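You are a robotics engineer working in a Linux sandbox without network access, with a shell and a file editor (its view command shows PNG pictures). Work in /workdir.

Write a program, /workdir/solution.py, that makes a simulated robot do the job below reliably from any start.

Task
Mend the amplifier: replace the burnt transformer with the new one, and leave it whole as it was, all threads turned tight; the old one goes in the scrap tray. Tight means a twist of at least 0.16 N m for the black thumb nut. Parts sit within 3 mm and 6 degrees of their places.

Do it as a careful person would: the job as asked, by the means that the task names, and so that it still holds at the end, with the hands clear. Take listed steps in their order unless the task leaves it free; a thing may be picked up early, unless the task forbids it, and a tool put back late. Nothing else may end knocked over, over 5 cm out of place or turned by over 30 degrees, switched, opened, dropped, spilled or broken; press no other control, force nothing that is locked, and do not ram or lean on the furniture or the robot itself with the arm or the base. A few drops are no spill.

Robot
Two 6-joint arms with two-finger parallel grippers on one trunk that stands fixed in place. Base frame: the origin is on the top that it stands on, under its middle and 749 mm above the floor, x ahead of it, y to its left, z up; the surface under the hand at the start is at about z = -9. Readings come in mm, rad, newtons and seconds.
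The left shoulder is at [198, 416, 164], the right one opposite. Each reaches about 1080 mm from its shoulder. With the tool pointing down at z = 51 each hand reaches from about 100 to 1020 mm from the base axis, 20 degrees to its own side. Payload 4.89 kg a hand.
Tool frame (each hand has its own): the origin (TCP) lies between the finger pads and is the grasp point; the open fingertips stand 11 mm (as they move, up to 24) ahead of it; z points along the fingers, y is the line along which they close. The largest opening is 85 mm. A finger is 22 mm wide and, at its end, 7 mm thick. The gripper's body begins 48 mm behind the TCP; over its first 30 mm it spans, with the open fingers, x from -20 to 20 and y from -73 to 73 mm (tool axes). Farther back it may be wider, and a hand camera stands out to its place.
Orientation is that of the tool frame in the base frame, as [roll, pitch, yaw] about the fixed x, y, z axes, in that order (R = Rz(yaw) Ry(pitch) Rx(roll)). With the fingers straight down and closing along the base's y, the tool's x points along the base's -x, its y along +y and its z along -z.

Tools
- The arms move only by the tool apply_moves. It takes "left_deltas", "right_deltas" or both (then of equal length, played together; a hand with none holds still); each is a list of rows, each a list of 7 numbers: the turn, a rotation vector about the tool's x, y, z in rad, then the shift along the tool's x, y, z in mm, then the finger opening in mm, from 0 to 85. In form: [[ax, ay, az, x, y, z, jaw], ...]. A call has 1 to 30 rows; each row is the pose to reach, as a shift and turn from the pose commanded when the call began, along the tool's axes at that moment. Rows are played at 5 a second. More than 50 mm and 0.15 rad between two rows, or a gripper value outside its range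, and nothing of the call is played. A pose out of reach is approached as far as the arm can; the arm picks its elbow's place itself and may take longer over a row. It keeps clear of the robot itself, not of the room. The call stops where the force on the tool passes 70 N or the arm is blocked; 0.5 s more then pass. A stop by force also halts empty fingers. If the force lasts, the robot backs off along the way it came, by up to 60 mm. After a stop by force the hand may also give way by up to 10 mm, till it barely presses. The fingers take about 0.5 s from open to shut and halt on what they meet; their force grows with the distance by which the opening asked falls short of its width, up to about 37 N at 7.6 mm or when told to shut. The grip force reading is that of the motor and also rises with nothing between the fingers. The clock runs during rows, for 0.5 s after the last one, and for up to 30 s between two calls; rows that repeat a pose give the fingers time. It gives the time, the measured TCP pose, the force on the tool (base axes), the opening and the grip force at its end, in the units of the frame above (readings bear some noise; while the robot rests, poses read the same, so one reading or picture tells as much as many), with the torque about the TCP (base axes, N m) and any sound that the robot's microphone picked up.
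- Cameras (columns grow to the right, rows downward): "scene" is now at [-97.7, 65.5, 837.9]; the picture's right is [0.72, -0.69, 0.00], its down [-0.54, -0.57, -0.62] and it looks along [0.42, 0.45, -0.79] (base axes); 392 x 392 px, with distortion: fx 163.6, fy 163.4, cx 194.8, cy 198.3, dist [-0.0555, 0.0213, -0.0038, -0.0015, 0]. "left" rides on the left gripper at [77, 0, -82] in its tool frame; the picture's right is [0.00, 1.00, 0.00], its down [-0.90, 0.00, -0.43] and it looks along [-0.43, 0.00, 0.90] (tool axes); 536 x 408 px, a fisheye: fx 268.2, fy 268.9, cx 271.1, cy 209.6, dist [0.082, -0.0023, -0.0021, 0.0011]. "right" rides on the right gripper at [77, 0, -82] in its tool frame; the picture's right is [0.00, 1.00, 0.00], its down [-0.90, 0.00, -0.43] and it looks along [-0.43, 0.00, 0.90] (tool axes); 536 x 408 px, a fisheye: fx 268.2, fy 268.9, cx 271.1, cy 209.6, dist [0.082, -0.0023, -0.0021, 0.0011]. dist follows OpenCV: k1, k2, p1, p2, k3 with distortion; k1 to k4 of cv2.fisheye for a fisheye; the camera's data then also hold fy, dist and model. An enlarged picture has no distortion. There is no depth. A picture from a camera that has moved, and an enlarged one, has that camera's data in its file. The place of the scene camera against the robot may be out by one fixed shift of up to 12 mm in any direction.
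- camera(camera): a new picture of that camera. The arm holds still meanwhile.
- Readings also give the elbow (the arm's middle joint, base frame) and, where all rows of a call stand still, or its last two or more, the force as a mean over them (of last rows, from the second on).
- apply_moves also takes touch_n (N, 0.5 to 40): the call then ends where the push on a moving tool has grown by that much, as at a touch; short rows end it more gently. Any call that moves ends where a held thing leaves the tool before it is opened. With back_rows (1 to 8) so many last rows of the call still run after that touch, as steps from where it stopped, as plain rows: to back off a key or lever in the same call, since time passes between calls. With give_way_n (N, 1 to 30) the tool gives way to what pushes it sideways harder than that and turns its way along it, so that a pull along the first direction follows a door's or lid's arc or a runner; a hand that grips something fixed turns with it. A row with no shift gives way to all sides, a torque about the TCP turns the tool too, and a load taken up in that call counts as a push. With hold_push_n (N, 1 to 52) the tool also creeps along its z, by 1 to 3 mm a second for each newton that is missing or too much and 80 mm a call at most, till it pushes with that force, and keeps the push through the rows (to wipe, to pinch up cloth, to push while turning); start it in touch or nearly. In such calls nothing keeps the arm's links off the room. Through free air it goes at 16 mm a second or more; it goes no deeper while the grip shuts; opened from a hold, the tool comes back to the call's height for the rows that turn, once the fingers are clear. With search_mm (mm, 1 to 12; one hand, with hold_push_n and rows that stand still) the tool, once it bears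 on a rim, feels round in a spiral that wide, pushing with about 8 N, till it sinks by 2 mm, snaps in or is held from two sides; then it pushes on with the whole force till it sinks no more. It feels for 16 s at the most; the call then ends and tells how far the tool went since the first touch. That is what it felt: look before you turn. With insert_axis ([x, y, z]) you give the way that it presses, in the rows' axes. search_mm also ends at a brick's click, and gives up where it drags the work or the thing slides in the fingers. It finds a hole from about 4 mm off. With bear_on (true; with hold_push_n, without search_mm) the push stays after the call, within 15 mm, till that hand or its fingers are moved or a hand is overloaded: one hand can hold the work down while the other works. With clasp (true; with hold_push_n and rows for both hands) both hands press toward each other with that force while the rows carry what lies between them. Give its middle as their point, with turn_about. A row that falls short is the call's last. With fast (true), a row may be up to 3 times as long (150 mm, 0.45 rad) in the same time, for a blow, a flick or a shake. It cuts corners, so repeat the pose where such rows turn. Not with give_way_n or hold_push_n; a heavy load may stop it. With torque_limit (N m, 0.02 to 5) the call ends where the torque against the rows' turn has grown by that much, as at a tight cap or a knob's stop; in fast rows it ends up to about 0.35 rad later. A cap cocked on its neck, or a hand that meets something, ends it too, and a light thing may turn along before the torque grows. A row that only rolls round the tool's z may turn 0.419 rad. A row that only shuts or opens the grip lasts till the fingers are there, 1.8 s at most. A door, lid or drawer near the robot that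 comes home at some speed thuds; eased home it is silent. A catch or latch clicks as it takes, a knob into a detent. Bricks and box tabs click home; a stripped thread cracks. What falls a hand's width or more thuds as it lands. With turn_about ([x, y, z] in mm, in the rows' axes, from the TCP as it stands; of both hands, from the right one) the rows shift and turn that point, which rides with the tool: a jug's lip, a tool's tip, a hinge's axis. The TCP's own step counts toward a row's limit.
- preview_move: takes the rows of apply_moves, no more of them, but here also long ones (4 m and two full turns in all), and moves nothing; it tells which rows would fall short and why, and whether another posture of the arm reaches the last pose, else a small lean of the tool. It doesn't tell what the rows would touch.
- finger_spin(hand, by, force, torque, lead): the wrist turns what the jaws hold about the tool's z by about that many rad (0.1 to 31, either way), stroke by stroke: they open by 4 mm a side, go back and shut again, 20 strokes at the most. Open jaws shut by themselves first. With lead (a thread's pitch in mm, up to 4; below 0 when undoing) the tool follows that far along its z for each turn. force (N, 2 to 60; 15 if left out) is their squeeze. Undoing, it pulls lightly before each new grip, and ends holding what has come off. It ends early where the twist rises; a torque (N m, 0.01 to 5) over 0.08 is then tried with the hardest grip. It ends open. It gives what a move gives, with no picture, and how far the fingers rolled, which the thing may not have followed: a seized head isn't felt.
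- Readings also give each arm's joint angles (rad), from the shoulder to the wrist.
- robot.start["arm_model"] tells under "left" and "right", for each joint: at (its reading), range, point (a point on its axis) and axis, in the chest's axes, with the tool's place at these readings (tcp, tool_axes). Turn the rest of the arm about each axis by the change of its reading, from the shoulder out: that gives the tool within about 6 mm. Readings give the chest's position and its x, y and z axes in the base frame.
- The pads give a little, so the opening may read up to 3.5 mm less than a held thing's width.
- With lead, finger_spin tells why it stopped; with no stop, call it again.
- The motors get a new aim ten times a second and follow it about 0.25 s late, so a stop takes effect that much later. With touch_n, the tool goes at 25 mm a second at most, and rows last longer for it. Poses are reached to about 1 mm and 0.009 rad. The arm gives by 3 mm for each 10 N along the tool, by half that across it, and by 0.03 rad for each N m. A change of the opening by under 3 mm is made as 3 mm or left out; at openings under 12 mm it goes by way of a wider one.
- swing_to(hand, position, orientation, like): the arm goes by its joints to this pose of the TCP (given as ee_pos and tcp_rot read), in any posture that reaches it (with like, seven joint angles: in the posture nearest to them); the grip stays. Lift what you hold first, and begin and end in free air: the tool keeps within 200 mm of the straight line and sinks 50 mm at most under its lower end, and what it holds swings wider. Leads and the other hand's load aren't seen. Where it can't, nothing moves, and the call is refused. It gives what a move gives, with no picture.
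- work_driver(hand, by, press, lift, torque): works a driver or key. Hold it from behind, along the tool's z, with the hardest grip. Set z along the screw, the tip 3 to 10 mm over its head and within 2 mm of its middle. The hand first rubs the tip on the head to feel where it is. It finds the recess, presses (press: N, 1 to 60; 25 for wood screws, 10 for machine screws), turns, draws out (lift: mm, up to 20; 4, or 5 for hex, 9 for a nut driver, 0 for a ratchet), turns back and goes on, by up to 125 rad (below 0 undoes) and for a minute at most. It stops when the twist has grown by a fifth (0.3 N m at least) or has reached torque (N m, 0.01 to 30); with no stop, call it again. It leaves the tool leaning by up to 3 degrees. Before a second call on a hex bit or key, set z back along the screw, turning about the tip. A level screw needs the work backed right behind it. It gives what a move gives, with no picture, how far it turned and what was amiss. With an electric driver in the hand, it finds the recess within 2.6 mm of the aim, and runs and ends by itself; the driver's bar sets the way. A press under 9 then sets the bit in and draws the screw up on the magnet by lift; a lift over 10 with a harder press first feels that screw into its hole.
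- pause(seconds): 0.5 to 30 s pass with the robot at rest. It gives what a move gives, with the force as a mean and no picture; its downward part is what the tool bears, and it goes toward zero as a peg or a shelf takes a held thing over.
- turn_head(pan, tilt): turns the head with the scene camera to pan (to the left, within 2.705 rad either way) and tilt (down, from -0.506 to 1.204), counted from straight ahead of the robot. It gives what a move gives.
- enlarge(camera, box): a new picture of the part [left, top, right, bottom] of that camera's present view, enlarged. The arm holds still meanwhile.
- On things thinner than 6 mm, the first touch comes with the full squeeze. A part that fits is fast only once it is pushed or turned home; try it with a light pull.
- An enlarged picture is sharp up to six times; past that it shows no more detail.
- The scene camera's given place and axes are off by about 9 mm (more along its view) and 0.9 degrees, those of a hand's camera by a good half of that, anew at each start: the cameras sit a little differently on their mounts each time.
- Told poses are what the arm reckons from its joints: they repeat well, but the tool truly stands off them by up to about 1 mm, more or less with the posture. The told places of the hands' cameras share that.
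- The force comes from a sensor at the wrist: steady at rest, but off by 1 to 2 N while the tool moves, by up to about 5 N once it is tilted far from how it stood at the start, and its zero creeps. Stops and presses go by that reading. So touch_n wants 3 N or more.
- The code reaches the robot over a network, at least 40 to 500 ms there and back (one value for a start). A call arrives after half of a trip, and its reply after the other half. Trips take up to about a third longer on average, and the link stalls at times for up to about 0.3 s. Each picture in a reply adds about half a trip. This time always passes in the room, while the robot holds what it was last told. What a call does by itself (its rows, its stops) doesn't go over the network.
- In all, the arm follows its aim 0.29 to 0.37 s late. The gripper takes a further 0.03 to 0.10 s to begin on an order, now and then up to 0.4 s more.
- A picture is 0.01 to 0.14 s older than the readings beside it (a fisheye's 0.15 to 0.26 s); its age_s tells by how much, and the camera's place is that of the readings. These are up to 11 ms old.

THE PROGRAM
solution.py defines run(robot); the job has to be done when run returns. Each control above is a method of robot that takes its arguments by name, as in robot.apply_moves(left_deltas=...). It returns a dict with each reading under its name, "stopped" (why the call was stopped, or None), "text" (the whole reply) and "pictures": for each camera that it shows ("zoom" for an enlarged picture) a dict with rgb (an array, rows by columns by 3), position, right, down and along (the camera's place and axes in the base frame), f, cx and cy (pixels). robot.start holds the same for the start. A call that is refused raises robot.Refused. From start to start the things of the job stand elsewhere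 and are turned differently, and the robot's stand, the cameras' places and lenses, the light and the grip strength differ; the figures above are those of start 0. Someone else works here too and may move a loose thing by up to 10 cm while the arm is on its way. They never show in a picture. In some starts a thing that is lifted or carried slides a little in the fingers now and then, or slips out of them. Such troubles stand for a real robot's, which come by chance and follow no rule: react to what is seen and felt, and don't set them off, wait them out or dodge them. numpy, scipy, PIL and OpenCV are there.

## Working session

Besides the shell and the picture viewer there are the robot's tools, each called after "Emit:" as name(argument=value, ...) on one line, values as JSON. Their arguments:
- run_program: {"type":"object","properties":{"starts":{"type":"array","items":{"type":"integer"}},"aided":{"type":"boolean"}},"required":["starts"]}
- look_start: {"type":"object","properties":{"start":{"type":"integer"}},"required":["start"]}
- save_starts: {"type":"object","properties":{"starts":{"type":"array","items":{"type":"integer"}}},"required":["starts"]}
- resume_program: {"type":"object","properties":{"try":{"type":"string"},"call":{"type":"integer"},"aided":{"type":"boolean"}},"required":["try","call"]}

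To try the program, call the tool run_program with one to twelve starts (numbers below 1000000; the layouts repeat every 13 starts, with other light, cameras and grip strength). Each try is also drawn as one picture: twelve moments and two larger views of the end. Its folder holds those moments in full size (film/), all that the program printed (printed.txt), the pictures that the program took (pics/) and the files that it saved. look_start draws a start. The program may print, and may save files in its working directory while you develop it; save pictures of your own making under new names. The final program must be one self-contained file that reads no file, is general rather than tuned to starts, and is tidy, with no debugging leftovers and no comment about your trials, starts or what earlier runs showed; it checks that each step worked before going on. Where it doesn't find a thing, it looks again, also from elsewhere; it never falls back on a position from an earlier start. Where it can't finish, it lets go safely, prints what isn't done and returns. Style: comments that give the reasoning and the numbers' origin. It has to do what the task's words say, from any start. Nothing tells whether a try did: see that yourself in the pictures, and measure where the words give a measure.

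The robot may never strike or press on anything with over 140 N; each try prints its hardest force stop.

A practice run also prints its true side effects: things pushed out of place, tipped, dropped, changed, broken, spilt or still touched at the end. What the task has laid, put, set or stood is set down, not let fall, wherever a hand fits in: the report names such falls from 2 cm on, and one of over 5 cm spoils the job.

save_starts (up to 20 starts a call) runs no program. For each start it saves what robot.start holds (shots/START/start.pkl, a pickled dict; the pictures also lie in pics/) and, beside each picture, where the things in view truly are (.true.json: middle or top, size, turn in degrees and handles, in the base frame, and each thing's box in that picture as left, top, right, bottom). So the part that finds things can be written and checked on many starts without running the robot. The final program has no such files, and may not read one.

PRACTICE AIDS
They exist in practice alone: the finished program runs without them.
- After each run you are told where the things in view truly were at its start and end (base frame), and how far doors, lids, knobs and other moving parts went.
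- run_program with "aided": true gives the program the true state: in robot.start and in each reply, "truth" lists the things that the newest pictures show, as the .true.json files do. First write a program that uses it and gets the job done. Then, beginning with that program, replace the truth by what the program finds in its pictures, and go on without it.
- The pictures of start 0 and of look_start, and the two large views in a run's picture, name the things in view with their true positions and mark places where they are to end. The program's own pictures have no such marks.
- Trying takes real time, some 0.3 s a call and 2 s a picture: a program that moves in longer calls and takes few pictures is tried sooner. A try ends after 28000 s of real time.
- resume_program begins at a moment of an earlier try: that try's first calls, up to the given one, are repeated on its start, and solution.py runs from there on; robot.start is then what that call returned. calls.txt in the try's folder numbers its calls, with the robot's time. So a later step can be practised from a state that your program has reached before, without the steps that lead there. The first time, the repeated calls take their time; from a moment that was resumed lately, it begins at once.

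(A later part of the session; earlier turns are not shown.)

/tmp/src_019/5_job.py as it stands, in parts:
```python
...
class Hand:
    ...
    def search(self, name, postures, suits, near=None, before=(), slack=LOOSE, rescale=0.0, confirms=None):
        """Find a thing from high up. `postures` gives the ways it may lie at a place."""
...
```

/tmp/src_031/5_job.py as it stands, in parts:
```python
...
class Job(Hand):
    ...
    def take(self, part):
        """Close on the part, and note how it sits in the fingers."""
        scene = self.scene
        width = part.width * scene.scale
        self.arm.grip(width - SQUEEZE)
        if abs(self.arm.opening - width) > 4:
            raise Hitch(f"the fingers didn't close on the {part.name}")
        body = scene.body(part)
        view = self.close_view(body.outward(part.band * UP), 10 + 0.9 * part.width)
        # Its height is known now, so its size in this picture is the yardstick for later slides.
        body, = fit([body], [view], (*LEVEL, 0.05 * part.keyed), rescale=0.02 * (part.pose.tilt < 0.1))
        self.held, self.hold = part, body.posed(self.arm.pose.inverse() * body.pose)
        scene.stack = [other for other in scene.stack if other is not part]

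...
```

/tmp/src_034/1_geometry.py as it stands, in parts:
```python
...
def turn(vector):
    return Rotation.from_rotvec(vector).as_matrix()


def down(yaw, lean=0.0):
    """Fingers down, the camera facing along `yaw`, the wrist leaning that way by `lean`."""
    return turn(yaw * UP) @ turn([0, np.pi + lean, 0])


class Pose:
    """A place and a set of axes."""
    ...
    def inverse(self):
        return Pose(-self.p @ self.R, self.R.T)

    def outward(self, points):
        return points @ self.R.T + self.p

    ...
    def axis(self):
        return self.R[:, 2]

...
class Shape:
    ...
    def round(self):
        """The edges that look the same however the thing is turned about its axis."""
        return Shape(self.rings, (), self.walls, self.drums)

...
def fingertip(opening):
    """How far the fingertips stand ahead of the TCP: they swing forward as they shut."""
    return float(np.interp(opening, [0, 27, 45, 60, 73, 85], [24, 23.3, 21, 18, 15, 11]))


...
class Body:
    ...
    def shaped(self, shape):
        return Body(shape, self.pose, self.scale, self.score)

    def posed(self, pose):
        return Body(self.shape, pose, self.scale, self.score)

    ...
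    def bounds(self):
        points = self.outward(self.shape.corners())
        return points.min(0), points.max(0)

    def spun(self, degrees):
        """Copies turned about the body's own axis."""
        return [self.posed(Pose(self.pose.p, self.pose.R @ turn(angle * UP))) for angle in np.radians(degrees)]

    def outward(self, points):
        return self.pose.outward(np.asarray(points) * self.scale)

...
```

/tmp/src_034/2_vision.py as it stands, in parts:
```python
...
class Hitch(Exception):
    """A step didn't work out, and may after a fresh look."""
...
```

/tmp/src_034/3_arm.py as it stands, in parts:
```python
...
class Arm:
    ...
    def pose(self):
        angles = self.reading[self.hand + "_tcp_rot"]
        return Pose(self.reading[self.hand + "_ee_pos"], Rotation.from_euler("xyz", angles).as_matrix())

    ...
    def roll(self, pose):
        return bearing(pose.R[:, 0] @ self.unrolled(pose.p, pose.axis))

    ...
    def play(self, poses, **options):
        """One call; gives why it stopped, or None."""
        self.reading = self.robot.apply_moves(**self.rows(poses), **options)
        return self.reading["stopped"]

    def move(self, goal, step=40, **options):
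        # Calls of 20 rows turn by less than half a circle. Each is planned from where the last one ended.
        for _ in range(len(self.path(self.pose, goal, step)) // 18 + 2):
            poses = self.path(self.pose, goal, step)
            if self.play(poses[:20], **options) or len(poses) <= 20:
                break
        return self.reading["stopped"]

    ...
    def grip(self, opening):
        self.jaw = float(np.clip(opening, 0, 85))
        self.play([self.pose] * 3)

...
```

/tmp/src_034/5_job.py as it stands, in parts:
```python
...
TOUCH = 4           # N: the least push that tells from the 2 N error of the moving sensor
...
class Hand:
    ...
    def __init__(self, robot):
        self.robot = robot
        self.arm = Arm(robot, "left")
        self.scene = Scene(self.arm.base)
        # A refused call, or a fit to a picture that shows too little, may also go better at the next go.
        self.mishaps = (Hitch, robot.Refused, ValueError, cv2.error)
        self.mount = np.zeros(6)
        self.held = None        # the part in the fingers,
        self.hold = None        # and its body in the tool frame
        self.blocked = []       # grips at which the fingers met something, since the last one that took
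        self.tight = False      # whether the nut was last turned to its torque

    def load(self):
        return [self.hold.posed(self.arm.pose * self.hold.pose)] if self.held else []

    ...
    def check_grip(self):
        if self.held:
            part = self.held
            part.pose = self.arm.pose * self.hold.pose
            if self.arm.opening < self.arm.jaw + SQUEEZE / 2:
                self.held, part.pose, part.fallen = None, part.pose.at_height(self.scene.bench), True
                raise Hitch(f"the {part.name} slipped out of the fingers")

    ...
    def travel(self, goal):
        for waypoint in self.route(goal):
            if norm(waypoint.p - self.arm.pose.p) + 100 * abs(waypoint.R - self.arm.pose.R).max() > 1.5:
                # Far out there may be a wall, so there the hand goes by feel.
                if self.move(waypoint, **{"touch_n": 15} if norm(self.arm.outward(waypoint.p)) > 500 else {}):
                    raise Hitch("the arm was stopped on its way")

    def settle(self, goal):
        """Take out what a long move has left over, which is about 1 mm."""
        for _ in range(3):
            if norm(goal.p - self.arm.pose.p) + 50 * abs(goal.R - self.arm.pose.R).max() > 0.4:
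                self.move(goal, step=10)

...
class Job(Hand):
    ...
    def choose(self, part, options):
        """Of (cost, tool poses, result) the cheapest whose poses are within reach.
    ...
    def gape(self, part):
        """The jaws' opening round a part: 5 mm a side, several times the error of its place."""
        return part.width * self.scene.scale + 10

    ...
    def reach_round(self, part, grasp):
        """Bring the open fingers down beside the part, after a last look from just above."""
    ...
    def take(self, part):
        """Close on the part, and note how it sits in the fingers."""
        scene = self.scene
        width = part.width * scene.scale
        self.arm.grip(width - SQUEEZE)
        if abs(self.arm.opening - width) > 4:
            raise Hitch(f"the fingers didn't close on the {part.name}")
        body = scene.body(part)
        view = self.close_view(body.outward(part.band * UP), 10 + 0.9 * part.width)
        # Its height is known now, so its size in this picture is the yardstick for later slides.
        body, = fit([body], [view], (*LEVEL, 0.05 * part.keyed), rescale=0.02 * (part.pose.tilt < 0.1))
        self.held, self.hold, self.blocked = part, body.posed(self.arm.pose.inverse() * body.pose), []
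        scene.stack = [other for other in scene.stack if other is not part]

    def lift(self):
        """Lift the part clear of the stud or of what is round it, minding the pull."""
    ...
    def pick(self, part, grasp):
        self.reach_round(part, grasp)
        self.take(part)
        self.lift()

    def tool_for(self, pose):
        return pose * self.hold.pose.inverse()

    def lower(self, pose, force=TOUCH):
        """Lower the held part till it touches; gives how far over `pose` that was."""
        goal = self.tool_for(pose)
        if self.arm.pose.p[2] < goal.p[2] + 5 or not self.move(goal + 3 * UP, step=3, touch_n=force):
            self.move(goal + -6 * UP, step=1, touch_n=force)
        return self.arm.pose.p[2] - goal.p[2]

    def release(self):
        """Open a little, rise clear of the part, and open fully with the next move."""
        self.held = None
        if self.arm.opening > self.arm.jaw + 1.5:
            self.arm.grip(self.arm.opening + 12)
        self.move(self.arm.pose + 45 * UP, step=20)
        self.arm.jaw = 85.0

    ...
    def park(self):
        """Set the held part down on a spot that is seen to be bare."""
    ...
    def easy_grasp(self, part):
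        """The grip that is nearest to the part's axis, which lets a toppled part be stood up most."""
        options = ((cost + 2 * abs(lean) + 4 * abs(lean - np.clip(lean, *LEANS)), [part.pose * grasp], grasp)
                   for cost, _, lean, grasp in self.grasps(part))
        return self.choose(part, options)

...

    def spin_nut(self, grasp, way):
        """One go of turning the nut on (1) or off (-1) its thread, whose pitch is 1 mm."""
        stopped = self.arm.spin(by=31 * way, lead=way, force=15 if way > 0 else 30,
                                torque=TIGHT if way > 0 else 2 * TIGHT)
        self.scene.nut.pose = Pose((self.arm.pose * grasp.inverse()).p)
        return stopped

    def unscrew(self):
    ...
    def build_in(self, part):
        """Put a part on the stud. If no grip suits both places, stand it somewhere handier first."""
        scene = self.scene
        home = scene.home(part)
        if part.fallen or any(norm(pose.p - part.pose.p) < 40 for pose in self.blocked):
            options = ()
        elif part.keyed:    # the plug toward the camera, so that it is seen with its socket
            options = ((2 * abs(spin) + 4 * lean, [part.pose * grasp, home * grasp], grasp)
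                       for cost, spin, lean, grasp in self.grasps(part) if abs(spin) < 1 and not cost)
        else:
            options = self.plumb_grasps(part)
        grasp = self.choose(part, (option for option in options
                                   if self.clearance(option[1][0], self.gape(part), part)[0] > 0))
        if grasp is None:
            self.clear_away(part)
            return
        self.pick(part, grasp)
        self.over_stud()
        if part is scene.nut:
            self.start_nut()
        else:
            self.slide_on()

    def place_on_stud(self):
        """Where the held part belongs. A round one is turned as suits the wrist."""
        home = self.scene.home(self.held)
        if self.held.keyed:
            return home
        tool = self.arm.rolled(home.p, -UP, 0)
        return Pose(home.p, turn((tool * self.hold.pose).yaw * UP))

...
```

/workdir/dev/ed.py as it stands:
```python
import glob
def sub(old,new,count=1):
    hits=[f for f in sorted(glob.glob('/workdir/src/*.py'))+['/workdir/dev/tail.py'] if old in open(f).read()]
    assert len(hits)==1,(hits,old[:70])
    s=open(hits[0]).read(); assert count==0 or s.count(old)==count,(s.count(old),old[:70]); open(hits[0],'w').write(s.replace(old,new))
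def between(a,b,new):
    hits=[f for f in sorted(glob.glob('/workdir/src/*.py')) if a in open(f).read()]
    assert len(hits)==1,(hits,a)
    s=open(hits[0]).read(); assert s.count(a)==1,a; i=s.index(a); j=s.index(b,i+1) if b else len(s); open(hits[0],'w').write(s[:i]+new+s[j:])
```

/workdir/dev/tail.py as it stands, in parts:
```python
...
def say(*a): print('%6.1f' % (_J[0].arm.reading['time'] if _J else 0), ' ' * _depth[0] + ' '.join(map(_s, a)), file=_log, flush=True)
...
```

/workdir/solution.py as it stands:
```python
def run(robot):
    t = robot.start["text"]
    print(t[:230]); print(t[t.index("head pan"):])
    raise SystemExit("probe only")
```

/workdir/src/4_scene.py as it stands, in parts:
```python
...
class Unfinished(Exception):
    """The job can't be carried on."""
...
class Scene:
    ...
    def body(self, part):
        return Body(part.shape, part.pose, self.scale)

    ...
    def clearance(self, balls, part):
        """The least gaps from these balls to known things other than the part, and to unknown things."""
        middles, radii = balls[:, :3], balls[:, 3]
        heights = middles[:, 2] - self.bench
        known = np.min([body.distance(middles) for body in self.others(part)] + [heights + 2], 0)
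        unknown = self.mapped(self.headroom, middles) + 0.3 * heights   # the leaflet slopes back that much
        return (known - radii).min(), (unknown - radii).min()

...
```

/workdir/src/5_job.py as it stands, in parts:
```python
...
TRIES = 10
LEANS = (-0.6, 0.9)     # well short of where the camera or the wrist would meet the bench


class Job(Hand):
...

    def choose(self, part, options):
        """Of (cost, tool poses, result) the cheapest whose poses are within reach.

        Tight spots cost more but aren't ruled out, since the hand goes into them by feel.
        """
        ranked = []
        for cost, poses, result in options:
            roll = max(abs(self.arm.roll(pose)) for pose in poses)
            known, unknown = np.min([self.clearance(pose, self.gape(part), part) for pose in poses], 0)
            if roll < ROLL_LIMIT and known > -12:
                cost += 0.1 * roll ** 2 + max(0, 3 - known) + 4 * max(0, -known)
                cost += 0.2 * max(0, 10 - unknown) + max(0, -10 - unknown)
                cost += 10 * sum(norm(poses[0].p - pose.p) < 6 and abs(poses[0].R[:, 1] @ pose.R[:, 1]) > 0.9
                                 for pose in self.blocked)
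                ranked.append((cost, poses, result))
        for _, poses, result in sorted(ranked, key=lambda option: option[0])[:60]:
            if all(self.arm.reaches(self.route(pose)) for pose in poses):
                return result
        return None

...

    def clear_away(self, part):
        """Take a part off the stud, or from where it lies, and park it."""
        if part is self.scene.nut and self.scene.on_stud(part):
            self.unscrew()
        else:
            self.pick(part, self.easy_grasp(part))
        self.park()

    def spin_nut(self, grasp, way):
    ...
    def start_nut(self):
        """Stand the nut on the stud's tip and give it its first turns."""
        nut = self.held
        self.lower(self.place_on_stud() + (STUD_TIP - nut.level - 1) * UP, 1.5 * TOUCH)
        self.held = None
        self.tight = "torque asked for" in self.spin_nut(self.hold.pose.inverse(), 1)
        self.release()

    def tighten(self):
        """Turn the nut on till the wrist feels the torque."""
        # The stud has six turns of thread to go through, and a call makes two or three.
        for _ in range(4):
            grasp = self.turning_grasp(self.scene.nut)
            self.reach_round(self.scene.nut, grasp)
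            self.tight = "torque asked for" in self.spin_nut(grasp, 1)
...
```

```bash
cd /workdir && cp /tmp/final_034.py solution.py; for f in runs/*/log.txt; do d=$(basename $(dirname $f)); s=${d#*start}; grep -A4 "> start_nut" $f | grep -E "finger_spin|< lower" | tr '\n' ' ' | sed -E 's/ +/ /g; s/~ finger_spin fingers rolled//g; s/\| strokes//g; s/stopped: the//g' | sed "s/^/$d L$((s%13)) /" | cut -c1-150; echo; done | grep -v "^$" > /tmp/sn.txt; wc -l /tmp/sn.txt; grep -v ": 18\.[0-9]* : 7" /tmp/sn.txt; echo; grep " L6 " /tmp/sn.txt
```

```text
53 /tmp/sn.txt
031_start152 L9  657.5 < lower -0.71 657.5 : 15.184 : 8 (279.30 702.90 63.60) (-0.30 0.30 0.70) 35.50 
033_start162 L6  590.4 < lower -1.08 590.4 : 5.76 : 3 |  grip shut on nothing (341.40 612.90 67.70) (-0.40 -0.10 1.10) 0.00 727.2 < lower 0.07 727.2 :

019_start110 L6  596.8 < lower -0.66 596.8 : 18.326 : 7 (342.10 614.20 65.50) (0.80 -0.30 0.00) 38.40 1023.3 < lower -0.65 1023.3 : 18.326 : 7 (342.70
019_start6 L6  618.3 < lower -1.57 618.3 : 18.326 : 7 (342.20 614.00 65.50) (-0.40 0.30 -0.80) 38.00 
029_start136 L6 1006.9 < lower -0.28 1006.9 ~ finger_spin hardest press of base, trunk or arm so far: 60 N | fingers rolled: 18.326 : 7 (341.50 615.70
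031_start149 L6  611.0 < lower -1.14 611.0 : 18.326 : 7 (342.70 613.30 64.20) (-0.40 -0.40 -0.40) 38.20 
033_start162 L6  590.4 < lower -1.08 590.4 : 5.76 : 3 |  grip shut on nothing (341.40 612.90 67.70) (-0.40 -0.10 1.10) 0.00 727.2 < lower 0.07 727.2 :
```

```bash
cd /workdir && ./py - <<'E'
import re,collections
d=collections.defaultdict(list)
for l in open('/tmp/sn.txt'):
    m=re.search(r'L(\d+) .*?< lower (-?[\d.]+)',l)
    if m: d[int(m[1])].append(float(m[2]))
for k in sorted(d): print(k,d[k])
E
grep -B14 -A8 "shut on nothing" runs/033_start162/log.txt | cut -c1-250
```

```text
0 [-0.04, 1.38, -0.03, -0.21]
1 [-0.54, -1.14, -0.4, -1.72, 0.13]
2 [0.22, -0.01, -0.34]
3 [0.63, 0.68, 3.19, 1.35]
4 [1.4, -0.38, -1.73, 1.1, -1.71]
5 [0.91, 0.21, 1.49, 0.68]
6 [-0.66, -1.57, -0.28, -1.14, -1.08]
7 [-0.36, -0.46, -0.08]
8 [1.2, 0.28, 0.97, 1.45]
9 [-0.71, -1.24, -1.2, -0.71, -1.05]
10 [0.27, -0.18, -0.15]
11 [-0.59, -0.23, -0.29, -1.27, -1.09]
12 [-0.49, -0.61, 0.18]
 549.0  < locate  [341.7 614.8 29.0 y0.0 t0.0] TRUE [342.0, 614.0, 33.0] y-138.0 t0 z[29.0, 38.0]
 559.5   recognise V63 [438.3 700.8 -9.7 y-0.0 t1.1] s1.019 q0.77
 563.4   triang (V63 V64) [438.1 700.7 -9.4 y-0.0 t0.0] s1.019 q0.72
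 563.4  < locate  [438.1 700.7 -9.4 y-0.0 t0.0] TRUE [438.0, 700.0, -2.0] y-65.0 t0 z[-9.0, 5.0]
 563.4  > build_in thumb
 563.4   < choose [-0.0 -0.0 26.3 y-135.0 t180.0]
 567.8    fit (V65) ([437.9 700.7 -9.4 y-0.0 t0.0] s1.019 q0.63)
 576.6   < take  [-0.4 0.6 27.0 y-135.0 t179.8] s1.028 q0.62 w/s 25.01
 583.3     recognise V67 [341.5 614.5 0.6 y-145.4 t0.0] s1.019 q0.76
 583.3    < locate_chassis True [341.6 614.5 0.6 y-145.7 t0.0]
 585.4    < check_hold True [-0.4 0.6 27.0 y-135.0 t179.8] s1.028 q0.62 world [371.9 578.3 53.5 y12.6 t0.1]
 588.5   > start_nut
 588.5       ~ apply_moves stopped in row 7 (left hand): TOUCH; the commanded pose now lies on the row's line, as far along as the tool got (341.70 613.40 68.60) (0.20 -0.10 -2.80) 25.30
 590.4    < lower -1.08
 590.4      ~ finger_spin fingers rolled: 5.76 | strokes: 3 | stopped: the grip shut on nothing (341.40 612.90 67.70) (-0.40 -0.10 1.10) 0.00
 622.2      ~ apply_moves stopped in row 2 (left hand): the held thing left the tool; the commanded pose is now the measured one (341.30 613.10 94.20) (0.10 -0.10 0.00) 0.00
 627.9   recognise V69 [331.7 607.8 37.1 y-0.1 t5.5] s1.019 q0.27
 631.5    recognise V70 [342.9 615.6 0.6 y-145.7 t0.0] s1.019 q0.63
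 631.5   < locate_chassis True [342.6 615.4 0.6 y-145.3 t0.0]
 634.3   recognise V71 [330.3 616.4 36.1 y0.6 t7.3] s1.019 q0.26
 634.3   > find_part thumb
 639.2    recognise V72 [347.4 638.9 1.5 y-1.3 t34.0] s1.019 q0.50
 647.0    recognise V74 [299.8 662.2 -3.5 y0.1 t1.1] s1.019 q0.87
```

```bash
cd /workdir && cat > /tmp/probe.py <<'E'
def run(robot):
    np.set_printoptions(precision=1, suppress=True)
    arm = Arm(robot, "left") if "arm_model" in robot.start else None
    arm.jaw = 25.4 - 9
    def st(tag): print(tag, arm.pose.p, round(arm.roll(arm.pose),2), arm.force, arm.reading['left_torque'], arm.opening, (arm.reading['stopped'] or '')[:30])
    def pull():
        at = arm.pose
        arm.move(at + 4 * UP, step=1, touch_n=8); st(' pull')
        arm.move(at, step=1, touch_n=10)
    st('start'); pull()
    for k in range(5):
        p = arm.pose
        arm.play([Pose(p.p, p.R @ turn(a * UP)) for a in (0.25, 0.5)], hold_push_n=4); st('turn')
        pull()
    raise SystemExit("probe only")
E
cat src/[123]*.py /tmp/probe.py > solution.py
```

```text
(no output)
```

Emit:
resume_program(try="034_start201", call=337, aided=true)

```text
start 201: the program crashed; ended at 597 s after 17 calls; force stops 0; side effects: wa nut is still touched; picture: runs/037_start201/film.png
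truly, at the start (base frame, mm): amplifier chassis middle [293.0, 590.0, 18.0], turned -145.0 degrees; new transformer middle [286.0, 331.0, 5.0], turned 111.0 degrees; clamp disc middle [342.0, 615.0, 33.0], turned -145.0 degrees; black thumb nut middle [342.0, 615.0, 45.0], turned 13.0 degrees; burnt transformer middle [333.0, 608.0, 15.0], turned -145.0 degrees; scrap tray top [258.0, 160.0, -5.0], turned 88.0 degrees; amplifier leaflet middle [562.0, 297.0, 119.0], turned -84.0 degrees; scrap tray middle [258.0, 160.0, 4.0], turned -92.0 degrees
truly, at the end (base frame, mm): amplifier chassis middle [293.0, 590.0, 18.0], turned -145.0 degrees; new transformer middle [333.0, 608.0, 15.0], turned -145.0 degrees; clamp disc middle [342.0, 615.0, 33.0], turned -137.0 degrees; black thumb nut middle [342.0, 614.0, 49.0], turned 165.0 degrees; burnt transformer middle [257.0, 163.0, 9.0], turned 150.0 degrees; scrap tray top [258.0, 160.0, -5.0], turned 88.0 degrees; amplifier leaflet middle [562.0, 297.0, 119.0], turned -84.0 degrees; dimmer switch middle [206.0, -442.0, 17.0], turned -86.0 degrees; blue battery middle [198.0, -517.0, 8.0], turned -90.0 degrees
start [341.6 614.2  68.5] 0.01 [ 0.6  0.6 -2.3] [0.0, -0.01, -0.02] 25.2 stopped in row 7 (left hand): 
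 pull [341.8 614.2  73.6] 0.01 [ 0.2  0.  -0.2] [0.0, 0.04, -0.04] 25.2 
turn [341.2 614.3  68.5] 0.5 [ 0.2 -0.1  3.4] [-0.11, 0.07, 0.01] 25.2 
 pull [341.1 614.3  68.5] 0.51 [0.2 0.4 0.4] [-0.13, 0.03, -0.04] 25.2 stopped in row 4 (left hand): 
turn [341.1 614.4  68.2] 1.0 [-1.  -0.1  6.1] [-0.1, 0.09, 0.01] 25.2 
 pull [341.1 614.4  68.2] 1.0 [ 1.1  1.3 -5.4] [-0.05, 0.09, 0.0] 25.2 
turn [341.3 614.8  68. ] 1.5 [-1.9 -3.4 10.6] [-0.1, 0.11, 0.01] 25.2 
 pull [341.2 614.9  67.9] 1.5 [0.5 0.2 0.5] [-0.17, 0.14, -0.02] 25.2 
turn [341.3 615.   67.6] 2.01 [2.4 2.1 2.4] [0.02, 0.0, 0.01] 25.2 
 pull [341.3 615.   67.6] 2.01 [0.6 0.2 0.3] [0.03, 0.03, -0.03] 25.2 stopped in row 4 (left hand): 
turn [341.6 615.1  67.5] 2.51 [2.3 1.4 5. ] [-0.06, 0.03, 0.01] 25.2 
 pull [341.7 615.2  67.5] 2.51 [0.8 0.5 0. ] [0.01, 0.04, 0.0] 25.2 stopped in row 4 (left hand): 
probe only
```

```bash
cd /workdir && ./py - <<'E'
from ed import *
sub('''        self.lower(self.place_on_stud() + (STUD_TIP - nut.level - 1) * UP, 1.5 * TOUCH)
        self.held = None
''','''        self.lower(self.place_on_stud() + (STUD_TIP - nut.level - 1) * UP, 1.5 * TOUCH)
        # The jaws open between strokes, and a nut that hasn't caught would then fall off the tip.
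        # So it is first pressed on and turned in this grip, and tried with a light pull.
        tip = self.arm.pose.p[2]
        self.arm.play([self.tool_for(body.pose) for body in self.load()[0].spun(range(-8, -90, -8))],
                      hold_push_n=TOUCH)
        self.move(self.arm.pose + 8 * UP, step=0.7, touch_n=TOUCH)
        if self.arm.pose.p[2] > tip + 2:
            raise Hitch("the nut didn't catch its thread")
        self.held = None
''')
sub('''    def choose(self, part, options):
        """Of (cost, tool poses, result) the cheapest whose poses are within reach.

        Tight spots cost more but aren't ruled out, since the hand goes into them by feel.
        """
        ranked = []
''','''    def choose(self, part, options, shut=False):
        """Of (cost, tool poses, result) the cheapest whose poses are within reach.

        Tight spots cost more but aren't ruled out, since the hand goes into them by feel.
        """
        ranked, opening = [], 0 if shut else self.gape(part)
''')
sub('''np.min([self.clearance(pose, self.gape(part), part) for pose in poses], 0)''','''np.min([self.clearance(pose, opening, part) for pose in poses], 0)''')
sub('''    def clear_away(self, part):
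        """Take a part off the stud, or from where it lies, and park it."""
        if part is self.scene.nut and self.scene.on_stud(part):
            self.unscrew()
        else:
            self.pick(part, self.easy_grasp(part))
        self.park()
''','''    def drag_out(self, part):
        """Draw a part out of a corner that leaves no room for the fingers, with their shut tips on its top."""
        low, high = self.scene.body(part).shaped(part.shape.round()).bounds()
        middle = (low + high) / 2
        way = max(CIRCLE, key=lambda way: sum(self.scene.clearance(np.r_[middle + far * way, 0][None], part)[0]
                                              for far in (DRAG / 2, DRAG)))
        top = middle * FLAT + 3 * way + (high[2] + fingertip(0)) * UP
        tools = [Pose(top, down(yaw)) for yaw in np.arange(24) * np.pi / 12]
        tool = self.choose(part, ((0, [tool, tool + DRAG * way], tool) for tool in tools), shut=True)
        if tool is None:
            raise Unfinished(f"I can't get at the {part.name}")
        self.arm.grip(0)
        self.travel(tool + 35 * UP)
        self.move(tool + 4 * UP, step=4, touch_n=TOUCH)
        self.move(tool + -6 * UP, step=1, touch_n=TOUCH)
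        self.move(self.arm.pose + DRAG * way, step=2, hold_push_n=TOUCH)
        part.pose, self.blocked = part.pose + DRAG / 2 * way, []    # it may have come all the way or stayed
        self.release()

    def clear_away(self, part):
        """Take a part off the stud, or from where it lies, and park it."""
        on_stud = self.scene.on_stud(part)
        if part is self.scene.nut and on_stud:
            self.unscrew()
        else:
            grasp = self.easy_grasp(part)
            if not on_stud and (grasp is None or len(self.blocked) > 1):
                self.drag_out(part)
                return
            self.pick(part, grasp)
        self.park()
''')
sub('''LEANS = (-0.6, 0.9)     # well short of where the camera or the wrist would meet the bench
''','''LEANS = (-0.6, 0.9)     # well short of where the camera or the wrist would meet the bench
DRAG = 24               # out of a corner this leaves 17 mm to each wall, and an open finger takes 12
''')
E
cat > dev/corner.py <<'E'

_park = Job.park; _done = set()
def _pk(self):
    part, sc = self.held, self.scene
    if part.keyed or part.name in _done: return _park(self)
    _done.add(part.name)
    rng = np.random.default_rng(int(self.robot.start['pictures']['left']['rgb'].sum()) + len(part.name))
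    r = part.width / 2 + 1.5
    y = rng.choice([-77 + r, 74 - r])
    spot = sc.seat.outward(np.array([-60 + r, y, FLOOR]) * sc.scale)
    tools = [Pose(spot, down(sc.seat.yaw + s * np.pi / 2)) for s in (-1, 1)]
    tool = min(tools, key=lambda t: abs(self.arm.roll(t)))
    tool = tool + (spot - (tool * self.hold.pose).p)
    self.travel(tool + 55 * UP); self.settle(tool + 55 * UP)
    self.move(tool, step=3, touch_n=4); say('INJECTED corner')
    self.arm.grip(self.arm.opening + 6); self.arm.move(self.arm.pose + 50 * UP); self.arm.grip(part.width * sc.scale - SQUEEZE)
    self.check_grip()
Job.park = _pk
E
./py dev/lint.py; ./build dev/corner.py
```

```text
undefined names {}
undefined attrs {}
unused defs ['run']
unused globals []
long lines []
1869 solution.py
```

Emit:
run_program(starts=[201,162,203,205], aided=true)

```text
start 201: the program ran to its end; ended at 894 s after 551 calls; force stops 0; side effects: none; picture: runs/038_start201/film.png
truly, at the start (base frame, mm): amplifier chassis middle [293.0, 590.0, 18.0], turned -145.0 degrees; new transformer middle [286.0, 331.0, 5.0], turned 111.0 degrees; clamp disc middle [342.0, 615.0, 33.0], turned -145.0 degrees; black thumb nut middle [342.0, 615.0, 45.0], turned 13.0 degrees; burnt transformer middle [333.0, 608.0, 15.0], turned -145.0 degrees; scrap tray top [258.0, 160.0, -5.0], turned 88.0 degrees; amplifier leaflet middle [562.0, 297.0, 119.0], turned -84.0 degrees; scrap tray middle [258.0, 160.0, 4.0], turned -92.0 degrees
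truly, at the end (base frame, mm): amplifier chassis middle [292.0, 588.0, 18.0], turned -146.0 degrees; new transformer middle [195.0, 355.0, 5.0], turned 105.0 degrees; clamp disc middle [405.0, 588.0, 4.0], turned -82.0 degrees; black thumb nut middle [438.0, 708.0, -2.0], turned -3.0 degrees; burnt transformer middle [332.0, 605.0, 15.0], turned -146.0 degrees; scrap tray top [258.0, 160.0, -5.0], turned 88.0 degrees; amplifier leaflet middle [562.0, 297.0, 119.0], turned -84.0 degrees; dimmer switch middle [206.0, -442.0, 17.0], turned -86.0 degrees; blue battery middle [198.0, -517.0, 8.0], turned -90.0 degrees
Stopped: 10 goes at the clamp disc failed: the fingers didn't close on the clamp disc. Not done: taking off the disc, scrapping the burnt transformer, fitting the new transformer, putting the disc back, tightening the nut, a last look at the tray.

start 162: the program ran to its end; ended at 509 s after 274 calls; force stops 0; side effects: none; picture: runs/038_start162/film.png
truly, at the start (base frame, mm): amplifier chassis middle [293.0, 590.0, 18.0], turned -145.0 degrees; new transformer middle [286.0, 331.0, 5.0], turned 111.0 degrees; clamp disc middle [342.0, 615.0, 33.0], turned -145.0 degrees; black thumb nut middle [342.0, 615.0, 45.0], turned 13.0 degrees; burnt transformer middle [333.0, 608.0, 15.0], turned -145.0 degrees; scrap tray top [258.0, 160.0, -5.0], turned 88.0 degrees; amplifier leaflet middle [562.0, 297.0, 119.0], turned -84.0 degrees; scrap tray middle [258.0, 160.0, 4.0], turned -92.0 degrees
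truly, at the end (base frame, mm): amplifier chassis middle [292.0, 591.0, 18.0], turned -145.0 degrees; new transformer middle [286.0, 331.0, 5.0], turned 111.0 degrees; clamp disc middle [341.0, 614.0, 33.0], turned -145.0 degrees; black thumb nut middle [340.0, 691.0, 6.0], turned -1.0 degrees; burnt transformer middle [332.0, 608.0, 15.0], turned -145.0 degrees; scrap tray top [258.0, 160.0, -5.0], turned 88.0 degrees; dimmer switch middle [206.0, -442.0, 17.0], turned -86.0 degrees; blue battery middle [198.0, -517.0, 8.0], turned -90.0 degrees
Stopped: 10 goes at the thumb nut failed: the fingers didn't get down beside the thumb nut. Not done: taking off the nut, taking off the disc, scrapping the burnt transformer, fitting the new transformer, putting the disc back, tightening the nut, a last look at the tray.

start 203: the program ran to its end; ended at 596 s after 301 calls; force stops 0; side effects: none; picture: runs/038_start203/film.png
truly, at the start (base frame, mm): amplifier chassis middle [195.0, 685.0, 22.0], turned -34.0 degrees; new transformer middle [225.0, 444.0, 9.0], turned -74.0 degrees; clamp disc middle [153.0, 723.0, 38.0], turned -34.0 degrees; black thumb nut middle [153.0, 723.0, 51.0], turned 157.0 degrees; burnt transformer middle [163.0, 717.0, 19.0], turned -34.0 degrees; scrap tray top [279.0, 284.0, -1.0], turned 96.0 degrees; scrap tray middle [279.0, 284.0, 7.0], turned -84.0 degrees; amplifier leaflet middle [568.0, 523.0, 125.0], turned -86.0 degrees
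truly, at the end (base frame, mm): amplifier chassis middle [198.0, 684.0, 22.0], turned -33.0 degrees; new transformer middle [225.0, 444.0, 9.0], turned -74.0 degrees; clamp disc middle [156.0, 722.0, 38.0], turned -33.0 degrees; black thumb nut middle [76.0, 692.0, 10.0], turned -98.0 degrees; burnt transformer middle [165.0, 715.0, 19.0], turned -33.0 degrees; scrap tray top [279.0, 284.0, -1.0], turned 96.0 degrees; dimmer switch middle [261.0, -388.0, 21.0], turned -81.0 degrees; blue battery middle [260.0, -463.0, 12.0], turned -85.0 degrees; lantern deck middle [384.0, -500.0, 11.0], turned -76.0 degrees; blue battery middle [259.0, -533.0, 12.0], turned 81.0 degrees
Stopped: 10 goes at the thumb nut failed: the fingers didn't close on the thumb nut. Not done: taking off the nut, taking off the disc, scrapping the burnt transformer, fitting the new transformer, putting the disc back, tightening the nut, a last look at the tray.
leaflet not seen at end

start 205: the program ran to its end; ended at 894 s after 566 calls; force stops 0; side effects: none; picture: runs/038_start205/film.png
truly, at the start (base frame, mm): amplifier chassis middle [463.0, 462.0, 22.0], turned -96.0 degrees; new transformer middle [239.0, 350.0, 9.0], turned -179.0 degrees; clamp disc middle [478.0, 517.0, 38.0], turned -96.0 degrees; black thumb nut middle [478.0, 517.0, 51.0], turned -25.0 degrees; burnt transformer middle [477.0, 505.0, 19.0], turned -96.0 degrees; scrap tray top [212.0, 72.0, -2.0], turned 18.0 degrees; amplifier leaflet middle [620.0, 152.0, 134.0], turned -127.0 degrees; scrap tray middle [212.0, 72.0, 6.0], turned -162.0 degrees
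truly, at the end (base frame, mm): amplifier chassis middle [463.0, 459.0, 22.0], turned -96.0 degrees; new transformer middle [239.0, 350.0, 9.0], turned -179.0 degrees; clamp disc middle [424.0, 561.0, 7.0], turned -135.0 degrees; black thumb nut middle [527.0, 635.0, 2.0], turned -40.0 degrees; burnt transformer middle [477.0, 502.0, 19.0], turned -96.0 degrees; scrap tray top [212.0, 72.0, -2.0], turned 18.0 degrees
Stopped: 10 goes at the clamp disc failed: the fingers didn't close on the clamp disc. Not done: taking off the disc, scrapping the burnt transformer, fitting the new transformer, putting the disc back, tightening the nut, a last look at the tray.
```

```bash
cd /workdir && for s in 201 162 203 205; do echo == $s; sed -n '/INJECTED/,$p' runs/038_start$s/log.txt | grep -E "INJ|!!|< locate |> park" | sed -E 's/ +/ /g; s/Hitch the fingers//; s/< locate//' | cut -c1-110 | head -14; done; sed -n '/INJECTED/,$p' runs/038_start162/log.txt | grep -E "~|choose|!!" | sed -E 's/ +/ /g; s/; the commanded pose.*got//' | cut -c1-150 | sed -n 3,22p
```

```text
== 201
 370.2 INJECTED corner
 374.4 !! Hitch the thumb nut slipped out of the fingers
 385.7  [415.4 593.3 -1.6 y0.0 t1.1] TRUE [415.0, 593.0, 6.0] y-4.0 t0 z[-1.0, 13.0]
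 394.9 !!  didn't get down beside the thumb nut
 405.3  [415.2 592.8 -1.5 y0.0 t0.0] TRUE [415.0, 592.0, 6.0] y-4.0 t0 z[-1.0, 13.0]
 415.8 !!  didn't get down beside the thumb nut
 426.5  [415.3 592.6 -1.7 y0.0 t0.0] TRUE [415.0, 592.0, 6.0] y-4.0 t0 z[-1.0, 13.0]
 450.7  [411.6 596.6 -1.4 y-0.0 t0.0] TRUE [411.0, 596.0, 6.0] y-13.0 t0 z[-1.0, 13.0]
 472.4 !! Hitch the thumb nut slipped out of the fingers
 483.7  [406.5 597.4 -1.6 y0.0 t0.0] TRUE [406.0, 597.0, 6.0] y-17.0 t0 z[-1.0, 13.0]
 495.4 !!  didn't get down beside the thumb nut
 505.9  [406.4 597.5 -1.5 y-0.0 t0.0] TRUE [406.0, 597.0, 6.0] y-17.0 t0 z[-1.0, 13.0]
 517.4 !!  didn't get down beside the thumb nut
 528.4  [406.2 597.3 -1.2 y-0.0 t0.0] TRUE [406.0, 597.0, 6.0] y-17.0 t0 z[-1.0, 13.0]
== 162
 307.1 INJECTED corner
 311.3 !! Hitch the thumb nut slipped out of the fingers
 321.9  [343.5 695.2 -1.6 y-0.2 t0.0] TRUE [344.0, 694.0, 6.0] y-1.0 t0 z[-1.0, 13.0]
 330.9 !!  didn't get down beside the thumb nut
 341.2  [343.1 695.2 -1.3 y-0.0 t0.0] TRUE [343.0, 694.0, 6.0] y-1.0 t0 z[-1.0, 13.0]
 351.1 !!  didn't get down beside the thumb nut
 361.3  [342.7 695.2 -1.1 y-0.0 t0.0] TRUE [343.0, 694.0, 6.0] y-1.0 t0 z[-1.0, 13.0]
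 384.2  [339.1 694.0 -0.7 y-0.0 t0.0] TRUE [339.0, 693.0, 6.0] y0.0 t0 z[-1.0, 13.0]
 392.9 !!  didn't get down beside the thumb nut
 403.3  [338.9 693.8 -0.7 y-0.0 t0.0] TRUE [339.0, 693.0, 6.0] y0.0 t0 z[-1.0, 13.0]
 410.9 !!  didn't get down beside the thumb nut
 419.7  [339.8 693.5 -0.8 y0.0 t0.0] TRUE [340.0, 693.0, 6.0] y0.0 t0 z[-1.0, 13.0]
 443.5  [338.4 692.9 -1.3 y0.1 t0.0] TRUE [339.0, 692.0, 6.0] y-1.0 t0 z[-1.0, 13.0]
 450.9 !!  didn't get down beside the thumb nut
== 203
 313.9 INJECTED corner
 318.4 !! Hitch the thumb nut slipped out of the fingers
 329.1  [74.7 693.2 5.1 y-0.1 t7.7] TRUE [76.0, 694.0, 10.0] y-93.0 t0 z[3.0, 17.0]
 347.7 !!  didn't close on the thumb nut
 361.7  [75.8 691.0 3.0 y-0.4 t0.0] TRUE [76.0, 691.0, 10.0] y-90.0 t0 z[3.0, 17.0]
 371.4 !!  didn't get down beside the thumb nut
 382.2  [76.0 691.8 2.5 y-1.0 t0.0] TRUE [76.0, 691.0, 10.0] y-91.0 t0 z[3.0, 17.0]
 400.6 !!  didn't close on the thumb nut
 412.7  [75.7 691.1 3.4 y-0.8 t0.0] TRUE [76.0, 691.0, 10.0] y-91.0 t0 z[3.0, 17.0]
 430.0 !!  didn't close on the thumb nut
 442.2  [75.7 690.6 4.4 y-1.5 t0.0] TRUE [76.0, 691.0, 10.0] y-93.0 t0 z[3.0, 17.0]
 461.7 !!  didn't close on the thumb nut
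 474.8  [75.7 692.4 3.2 y-2.2 t0.0] TRUE [76.0, 692.0, 10.0] y-92.0 t0 z[3.0, 17.0]
 492.8 !!  didn't close on the thumb nut
== 205
 279.5 INJECTED corner
 284.0 !! Hitch the thumb nut slipped out of the fingers
 296.6  [541.5 558.1 3.4 y171.8 t0.0] TRUE [542.0, 558.0, 10.0] y-83.0 t0 z[3.0, 17.0]
 323.6 !! Hitch the thumb nut doesn't come free
 336.5  [542.3 559.3 2.6 y-0.1 t0.0] TRUE [542.0, 559.0, 10.0] y-83.0 t0 z[3.0, 17.0]
 360.5 !! Hitch the thumb nut doesn't come free
 370.5  [541.4 559.1 2.9 y-0.1 t0.0] TRUE [542.0, 559.0, 10.0] y-83.0 t0 z[3.0, 17.0]
 393.4 !! Hitch the thumb nut doesn't come free
 405.0  [540.5 559.1 3.0 y-0.1 t0.0] TRUE [541.0, 559.0, 10.0] y-83.0 t0 z[3.0, 17.0]
 424.3 !! Hitch the thumb nut doesn't come free
 434.6  [541.7 557.6 2.8 y-0.1 t0.0] TRUE [542.0, 558.0, 10.0] y-82.0 t0 z[3.0, 17.0]
 443.3 !!  didn't get down beside the thumb nut
 455.9  [541.6 557.6 2.7 y-0.1 t0.0] TRUE [542.0, 558.0, 10.0] y-82.0 t0 z[3.0, 17.0]
 467.2 !!  didn't get down beside the thumb nut
 329.6 ~ apply_moves stopped in row 4 (left hand): TOUCH (348.10 691.80 44.90) (2.00 2.20 -2.90) 36.10
 330.9 !! Hitch the fingers didn't get down beside the thumb nut
 341.2 < choose [-1.9 1.9 28.3 y-45.0 t165.7]
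 349.7 ~ apply_moves stopped in row 4 (left hand): TOUCH (341.80 696.60 40.20) (2.60 -2.60 -0.50) 35.60
 351.1 !! Hitch the fingers didn't get down beside the thumb nut
 361.3 < choose [4.9 -4.9 26.3 y-45.0 t180.0]
 361.3 < choose [340.1 693.7 36.9 y-60.0 t180.0]
 370.0 ~ apply_moves stopped in row 7 (left hand): TOUCH (339.90 694.10 36.50) (0.00 -0.50 0.80) 0.00
 384.2 < choose [1.9 -1.9 28.3 y135.0 t165.7]
 391.7 ~ apply_moves stopped in row 3 (left hand): TOUCH (341.80 692.60 51.60) (0.40 -0.60 1.80) 35.60
 392.9 !! Hitch the fingers didn't get down beside the thumb nut
 403.3 < choose [4.8 4.8 28.5 y-135.0 t145.6]
 409.4 ~ apply_moves stopped in row 4 (left hand): TOUCH (343.00 699.60 39.80) (-2.30 3.10 -2.00) 36.30
 410.9 !! Hitch the fingers didn't get down beside the thumb nut
 419.7 < choose [1.9 -1.9 28.3 y135.0 t165.7]
 419.7 < choose [337.2 692.0 37.2 y-60.0 t180.0]
 428.4 ~ apply_moves stopped in row 7 (left hand): TOUCH (337.20 692.20 36.90) (0.20 0.10 0.60) 0.00
 443.5 < choose [0.0 -0.0 26.3 y-67.5 t180.0]
 449.5 ~ apply_moves stopped in row 4 (left hand): TOUCH (338.80 693.30 54.40) (0.10 0.30 1.20) 36.10
 450.9 !! Hitch the fingers didn't get down beside the thumb nut
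```

```bash
cd /workdir && ./py - <<'E'
from ed import *
s=open('/workdir/src/5_job.py').read()
a=s.index('    def drag_out(self, part):'); b=s.index('    def spin_nut(self')
new='''    def cramped(self, part, tool):
        return self.clearance(tool, self.gape(part), part)[0] < 0

    def drag_out(self, part):
        """Draw a part out of a spot that leaves no room for the fingers, with a corner of their tips in its hole."""
        body = self.scene.body(part)
        mouth = body.outward(part.height * (1 + part.pose.axis[2]) / 2 * UP)
        middle = body.outward(part.band * UP)
        way = max(CIRCLE, key=lambda way: sum(self.scene.clearance(np.r_[middle + far * way, 0][None], part)[0]
                                              for far in (DRAG / 2, DRAG)))
        options = []
        for yaw, side in product(np.arange(24) * np.pi / 12, (-1, 1)):
            # Tipped by 18 degrees about both edges, the corner away from the camera sinks 2 mm into the hole.
            axes = down(yaw) @ turn([0.32 * side, 0.32, 0])
            tool = Pose(mouth - axes @ [-11, 7 * side, fingertip(0)], axes)
            options.append((tool.axis @ way, [tool, tool + DRAG * way], tool))
        tool = self.choose(part, options, shut=True)
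        if tool is None:
            raise Unfinished(f"I can't get at the {part.name}")
        self.travel(tool + 45 * UP)
        self.arm.grip(0)
        self.settle(tool + 45 * UP)
        if not self.move(tool + 3 * UP, step=3, touch_n=TOUCH):
            self.move(tool + -6 * UP, step=1, touch_n=TOUCH)
        self.move(self.arm.pose + DRAG * way, step=2, hold_push_n=TOUCH, insert_axis=(-UP @ tool.R).tolist())
        part.pose, self.blocked = part.pose + DRAG / 2 * way, []    # it may have come all the way or stayed
        self.release()

    def clear_away(self, part):
        """Take a part off the stud, or from where it lies, and park it. If it is hemmed in, only free it."""
        on_stud = self.scene.on_stud(part)
        if part is self.scene.nut and on_stud:
            self.unscrew()
        else:
            grasp = self.easy_grasp(part)
            if not on_stud and (grasp is None or self.blocked and self.cramped(part, part.pose * grasp)):
                self.drag_out(part)
                return
            self.pick(part, grasp)
        self.park()

'''
open('/workdir/src/5_job.py','w').write(s[:a]+new+s[b:])
sub('''        grasp = self.choose(part, (option for option in options
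                                   if self.clearance(option[1][0], self.gape(part), part)[0] > 0))
''','''        grasp = self.choose(part, (option for option in options if not self.cramped(part, option[1][0])))
''')
sub('''        self.held, self.hold, self.blocked = part, body.posed(self.arm.pose.inverse() * body.pose), []
''','''        self.held, self.hold = part, body.posed(self.arm.pose.inverse() * body.pose)
''')
sub('''        self.reach_round(part, grasp)
        self.take(part)
        self.lift()

    def tool_for''','''        self.reach_round(part, grasp)
        self.blocked.append(self.arm.pose)      # till the part has come up with it
        self.take(part)
        self.lift()
        self.blocked = []

    def tool_for''')
sub("# grips at which the fingers met something, since the last one that took","# grips that failed, since the last one that took")
E
./py dev/lint.py; ./build dev/corner.py; ./py - <<'E'
from t import *
for side in (-1,1):
    ax=down(0.3)@turn([0.32*side,0.32,0])
    print(side,[(x,y,round((ax@[x,y,24])[2],1)) for x in(-11,11) for y in(-7,7)], (ax@[85,0,-95])[2])
E
```

```text
undefined names {}
undefined attrs {}
unused defs ['run']
unused globals []
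long lines []
1879 solution.py
-1 [(-11, -7, np.float64(-27.1)), (-11, 7, np.float64(-22.8)), (11, -7, np.float64(-20.3)), (11, 7, np.float64(-16.0))] 111.71792947039401
1 [(-11, -7, np.float64(-22.8)), (-11, 7, np.float64(-27.1)), (11, -7, np.float64(-16.0)), (11, 7, np.float64(-20.3))] 111.71792947039401
```

Emit:
run_program(starts=[201,162,203,205], aided=true)

```text
start 201: the program ran to its end; ended at 603 s after 326 calls; force stops 0; side effects: none; picture: runs/039_start201/film.png
truly, at the start (base frame, mm): amplifier chassis middle [293.0, 590.0, 18.0], turned -145.0 degrees; new transformer middle [286.0, 331.0, 5.0], turned 111.0 degrees; clamp disc middle [342.0, 615.0, 33.0], turned -145.0 degrees; black thumb nut middle [342.0, 615.0, 45.0], turned 13.0 degrees; burnt transformer middle [333.0, 608.0, 15.0], turned -145.0 degrees; scrap tray top [258.0, 160.0, -5.0], turned 88.0 degrees; amplifier leaflet middle [562.0, 297.0, 119.0], turned -84.0 degrees; scrap tray middle [258.0, 160.0, 4.0], turned -92.0 degrees
truly, at the end (base frame, mm): amplifier chassis middle [292.0, 589.0, 18.0], turned -146.0 degrees; new transformer middle [286.0, 331.0, 5.0], turned 111.0 degrees; clamp disc middle [342.0, 612.0, 33.0], turned -146.0 degrees; black thumb nut middle [410.0, 584.0, 6.0], turned -23.0 degrees; burnt transformer middle [332.0, 606.0, 15.0], turned -146.0 degrees; scrap tray top [258.0, 160.0, -5.0], turned 88.0 degrees; amplifier leaflet middle [562.0, 297.0, 119.0], turned -84.0 degrees; dimmer switch middle [206.0, -442.0, 17.0], turned -86.0 degrees; blue battery middle [198.0, -517.0, 8.0], turned -90.0 degrees
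Stopped: 10 goes at the thumb nut failed: the fingers didn't get down beside the thumb nut. Not done: taking off the nut, taking off the disc, scrapping the burnt transformer, fitting the new transformer, putting the disc back, tightening the nut, a last look at the tray.

start 162: the program ran to its end; ended at 758 s after 453 calls; force stops 0; side effects: none; picture: runs/039_start162/film.png
truly, at the start (base frame, mm): amplifier chassis middle [293.0, 590.0, 18.0], turned -145.0 degrees; new transformer middle [286.0, 331.0, 5.0], turned 111.0 degrees; clamp disc middle [342.0, 615.0, 33.0], turned -145.0 degrees; black thumb nut middle [342.0, 615.0, 45.0], turned 13.0 degrees; burnt transformer middle [333.0, 608.0, 15.0], turned -145.0 degrees; scrap tray top [258.0, 160.0, -5.0], turned 88.0 degrees; amplifier leaflet middle [562.0, 297.0, 119.0], turned -84.0 degrees; scrap tray middle [258.0, 160.0, 4.0], turned -92.0 degrees
truly, at the end (base frame, mm): amplifier chassis middle [290.0, 590.0, 18.0], turned -144.0 degrees; new transformer middle [286.0, 331.0, 5.0], turned 111.0 degrees; clamp disc middle [329.0, 678.0, 4.0], turned -95.0 degrees; black thumb nut middle [193.0, 768.0, -2.0], turned -92.0 degrees; burnt transformer middle [330.0, 608.0, 15.0], turned -144.0 degrees; scrap tray top [258.0, 160.0, -5.0], turned 88.0 degrees; dimmer switch middle [206.0, -442.0, 17.0], turned -86.0 degrees; blue battery middle [198.0, -517.0, 8.0], turned -90.0 degrees
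Stopped: 10 goes at the clamp disc failed: the fingers didn't get down beside the clamp disc. Not done: taking off the disc, scrapping the burnt transformer, fitting the new transformer, putting the disc back, tightening the nut, a last look at the tray.

start 203: the program ran to its end; ended at 616 s after 320 calls; force stops 0; side effects: none; picture: runs/039_start203/film.png
truly, at the start (base frame, mm): amplifier chassis middle [195.0, 685.0, 22.0], turned -34.0 degrees; new transformer middle [225.0, 444.0, 9.0], turned -74.0 degrees; clamp disc middle [153.0, 723.0, 38.0], turned -34.0 degrees; black thumb nut middle [153.0, 723.0, 51.0], turned 157.0 degrees; burnt transformer middle [163.0, 717.0, 19.0], turned -34.0 degrees; scrap tray top [279.0, 284.0, -1.0], turned 96.0 degrees; scrap tray middle [279.0, 284.0, 7.0], turned -84.0 degrees; amplifier leaflet middle [568.0, 523.0, 125.0], turned -86.0 degrees
truly, at the end (base frame, mm): amplifier chassis middle [194.0, 684.0, 22.0], turned -34.0 degrees; new transformer middle [315.0, 462.0, 9.0], turned -77.0 degrees; clamp disc middle [153.0, 722.0, 38.0], turned -34.0 degrees; black thumb nut middle [74.0, 700.0, 12.0], turned -119.0 degrees; burnt transformer middle [162.0, 716.0, 19.0], turned -34.0 degrees; scrap tray top [279.0, 284.0, -1.0], turned 96.0 degrees; dimmer switch middle [261.0, -388.0, 21.0], turned -81.0 degrees; blue battery middle [260.0, -463.0, 12.0], turned -85.0 degrees; lantern deck middle [384.0, -500.0, 11.0], turned -76.0 degrees; blue battery middle [259.0, -533.0, 12.0], turned 81.0 degrees
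Stopped: 10 goes at the thumb nut failed: the fingers didn't get down beside the thumb nut. Not done: taking off the nut, taking off the disc, scrapping the burnt transformer, fitting the new transformer, putting the disc back, tightening the nut, a last look at the tray.
leaflet not seen at end

start 205: the program ran to its end; ended at 1122 s after 653 calls; force stops 0; side effects: none; picture: runs/039_start205/film.png
truly, at the start (base frame, mm): amplifier chassis middle [463.0, 462.0, 22.0], turned -96.0 degrees; new transformer middle [239.0, 350.0, 9.0], turned -179.0 degrees; clamp disc middle [478.0, 517.0, 38.0], turned -96.0 degrees; black thumb nut middle [478.0, 517.0, 51.0], turned -25.0 degrees; burnt transformer middle [477.0, 505.0, 19.0], turned -96.0 degrees; scrap tray top [212.0, 72.0, -2.0], turned 18.0 degrees; amplifier leaflet middle [620.0, 152.0, 134.0], turned -127.0 degrees; scrap tray middle [212.0, 72.0, 6.0], turned -162.0 degrees
truly, at the end (base frame, mm): amplifier chassis middle [462.0, 460.0, 22.0], turned -96.0 degrees; new transformer middle [475.0, 503.0, 19.0], turned -96.0 degrees; clamp disc middle [476.0, 514.0, 38.0], turned -31.0 degrees; black thumb nut middle [477.0, 514.0, 49.0], turned 70.0 degrees; burnt transformer middle [210.0, 72.0, 13.0], turned 135.0 degrees; scrap tray top [212.0, 72.0, -2.0], turned 18.0 degrees; scrap tray middle [212.0, 72.0, 6.0], turned -162.0 degrees; amplifier leaflet middle [620.0, 152.0, 134.0], turned -127.0 degrees
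The amplifier is mended and the burnt transformer is in the scrap tray.
```

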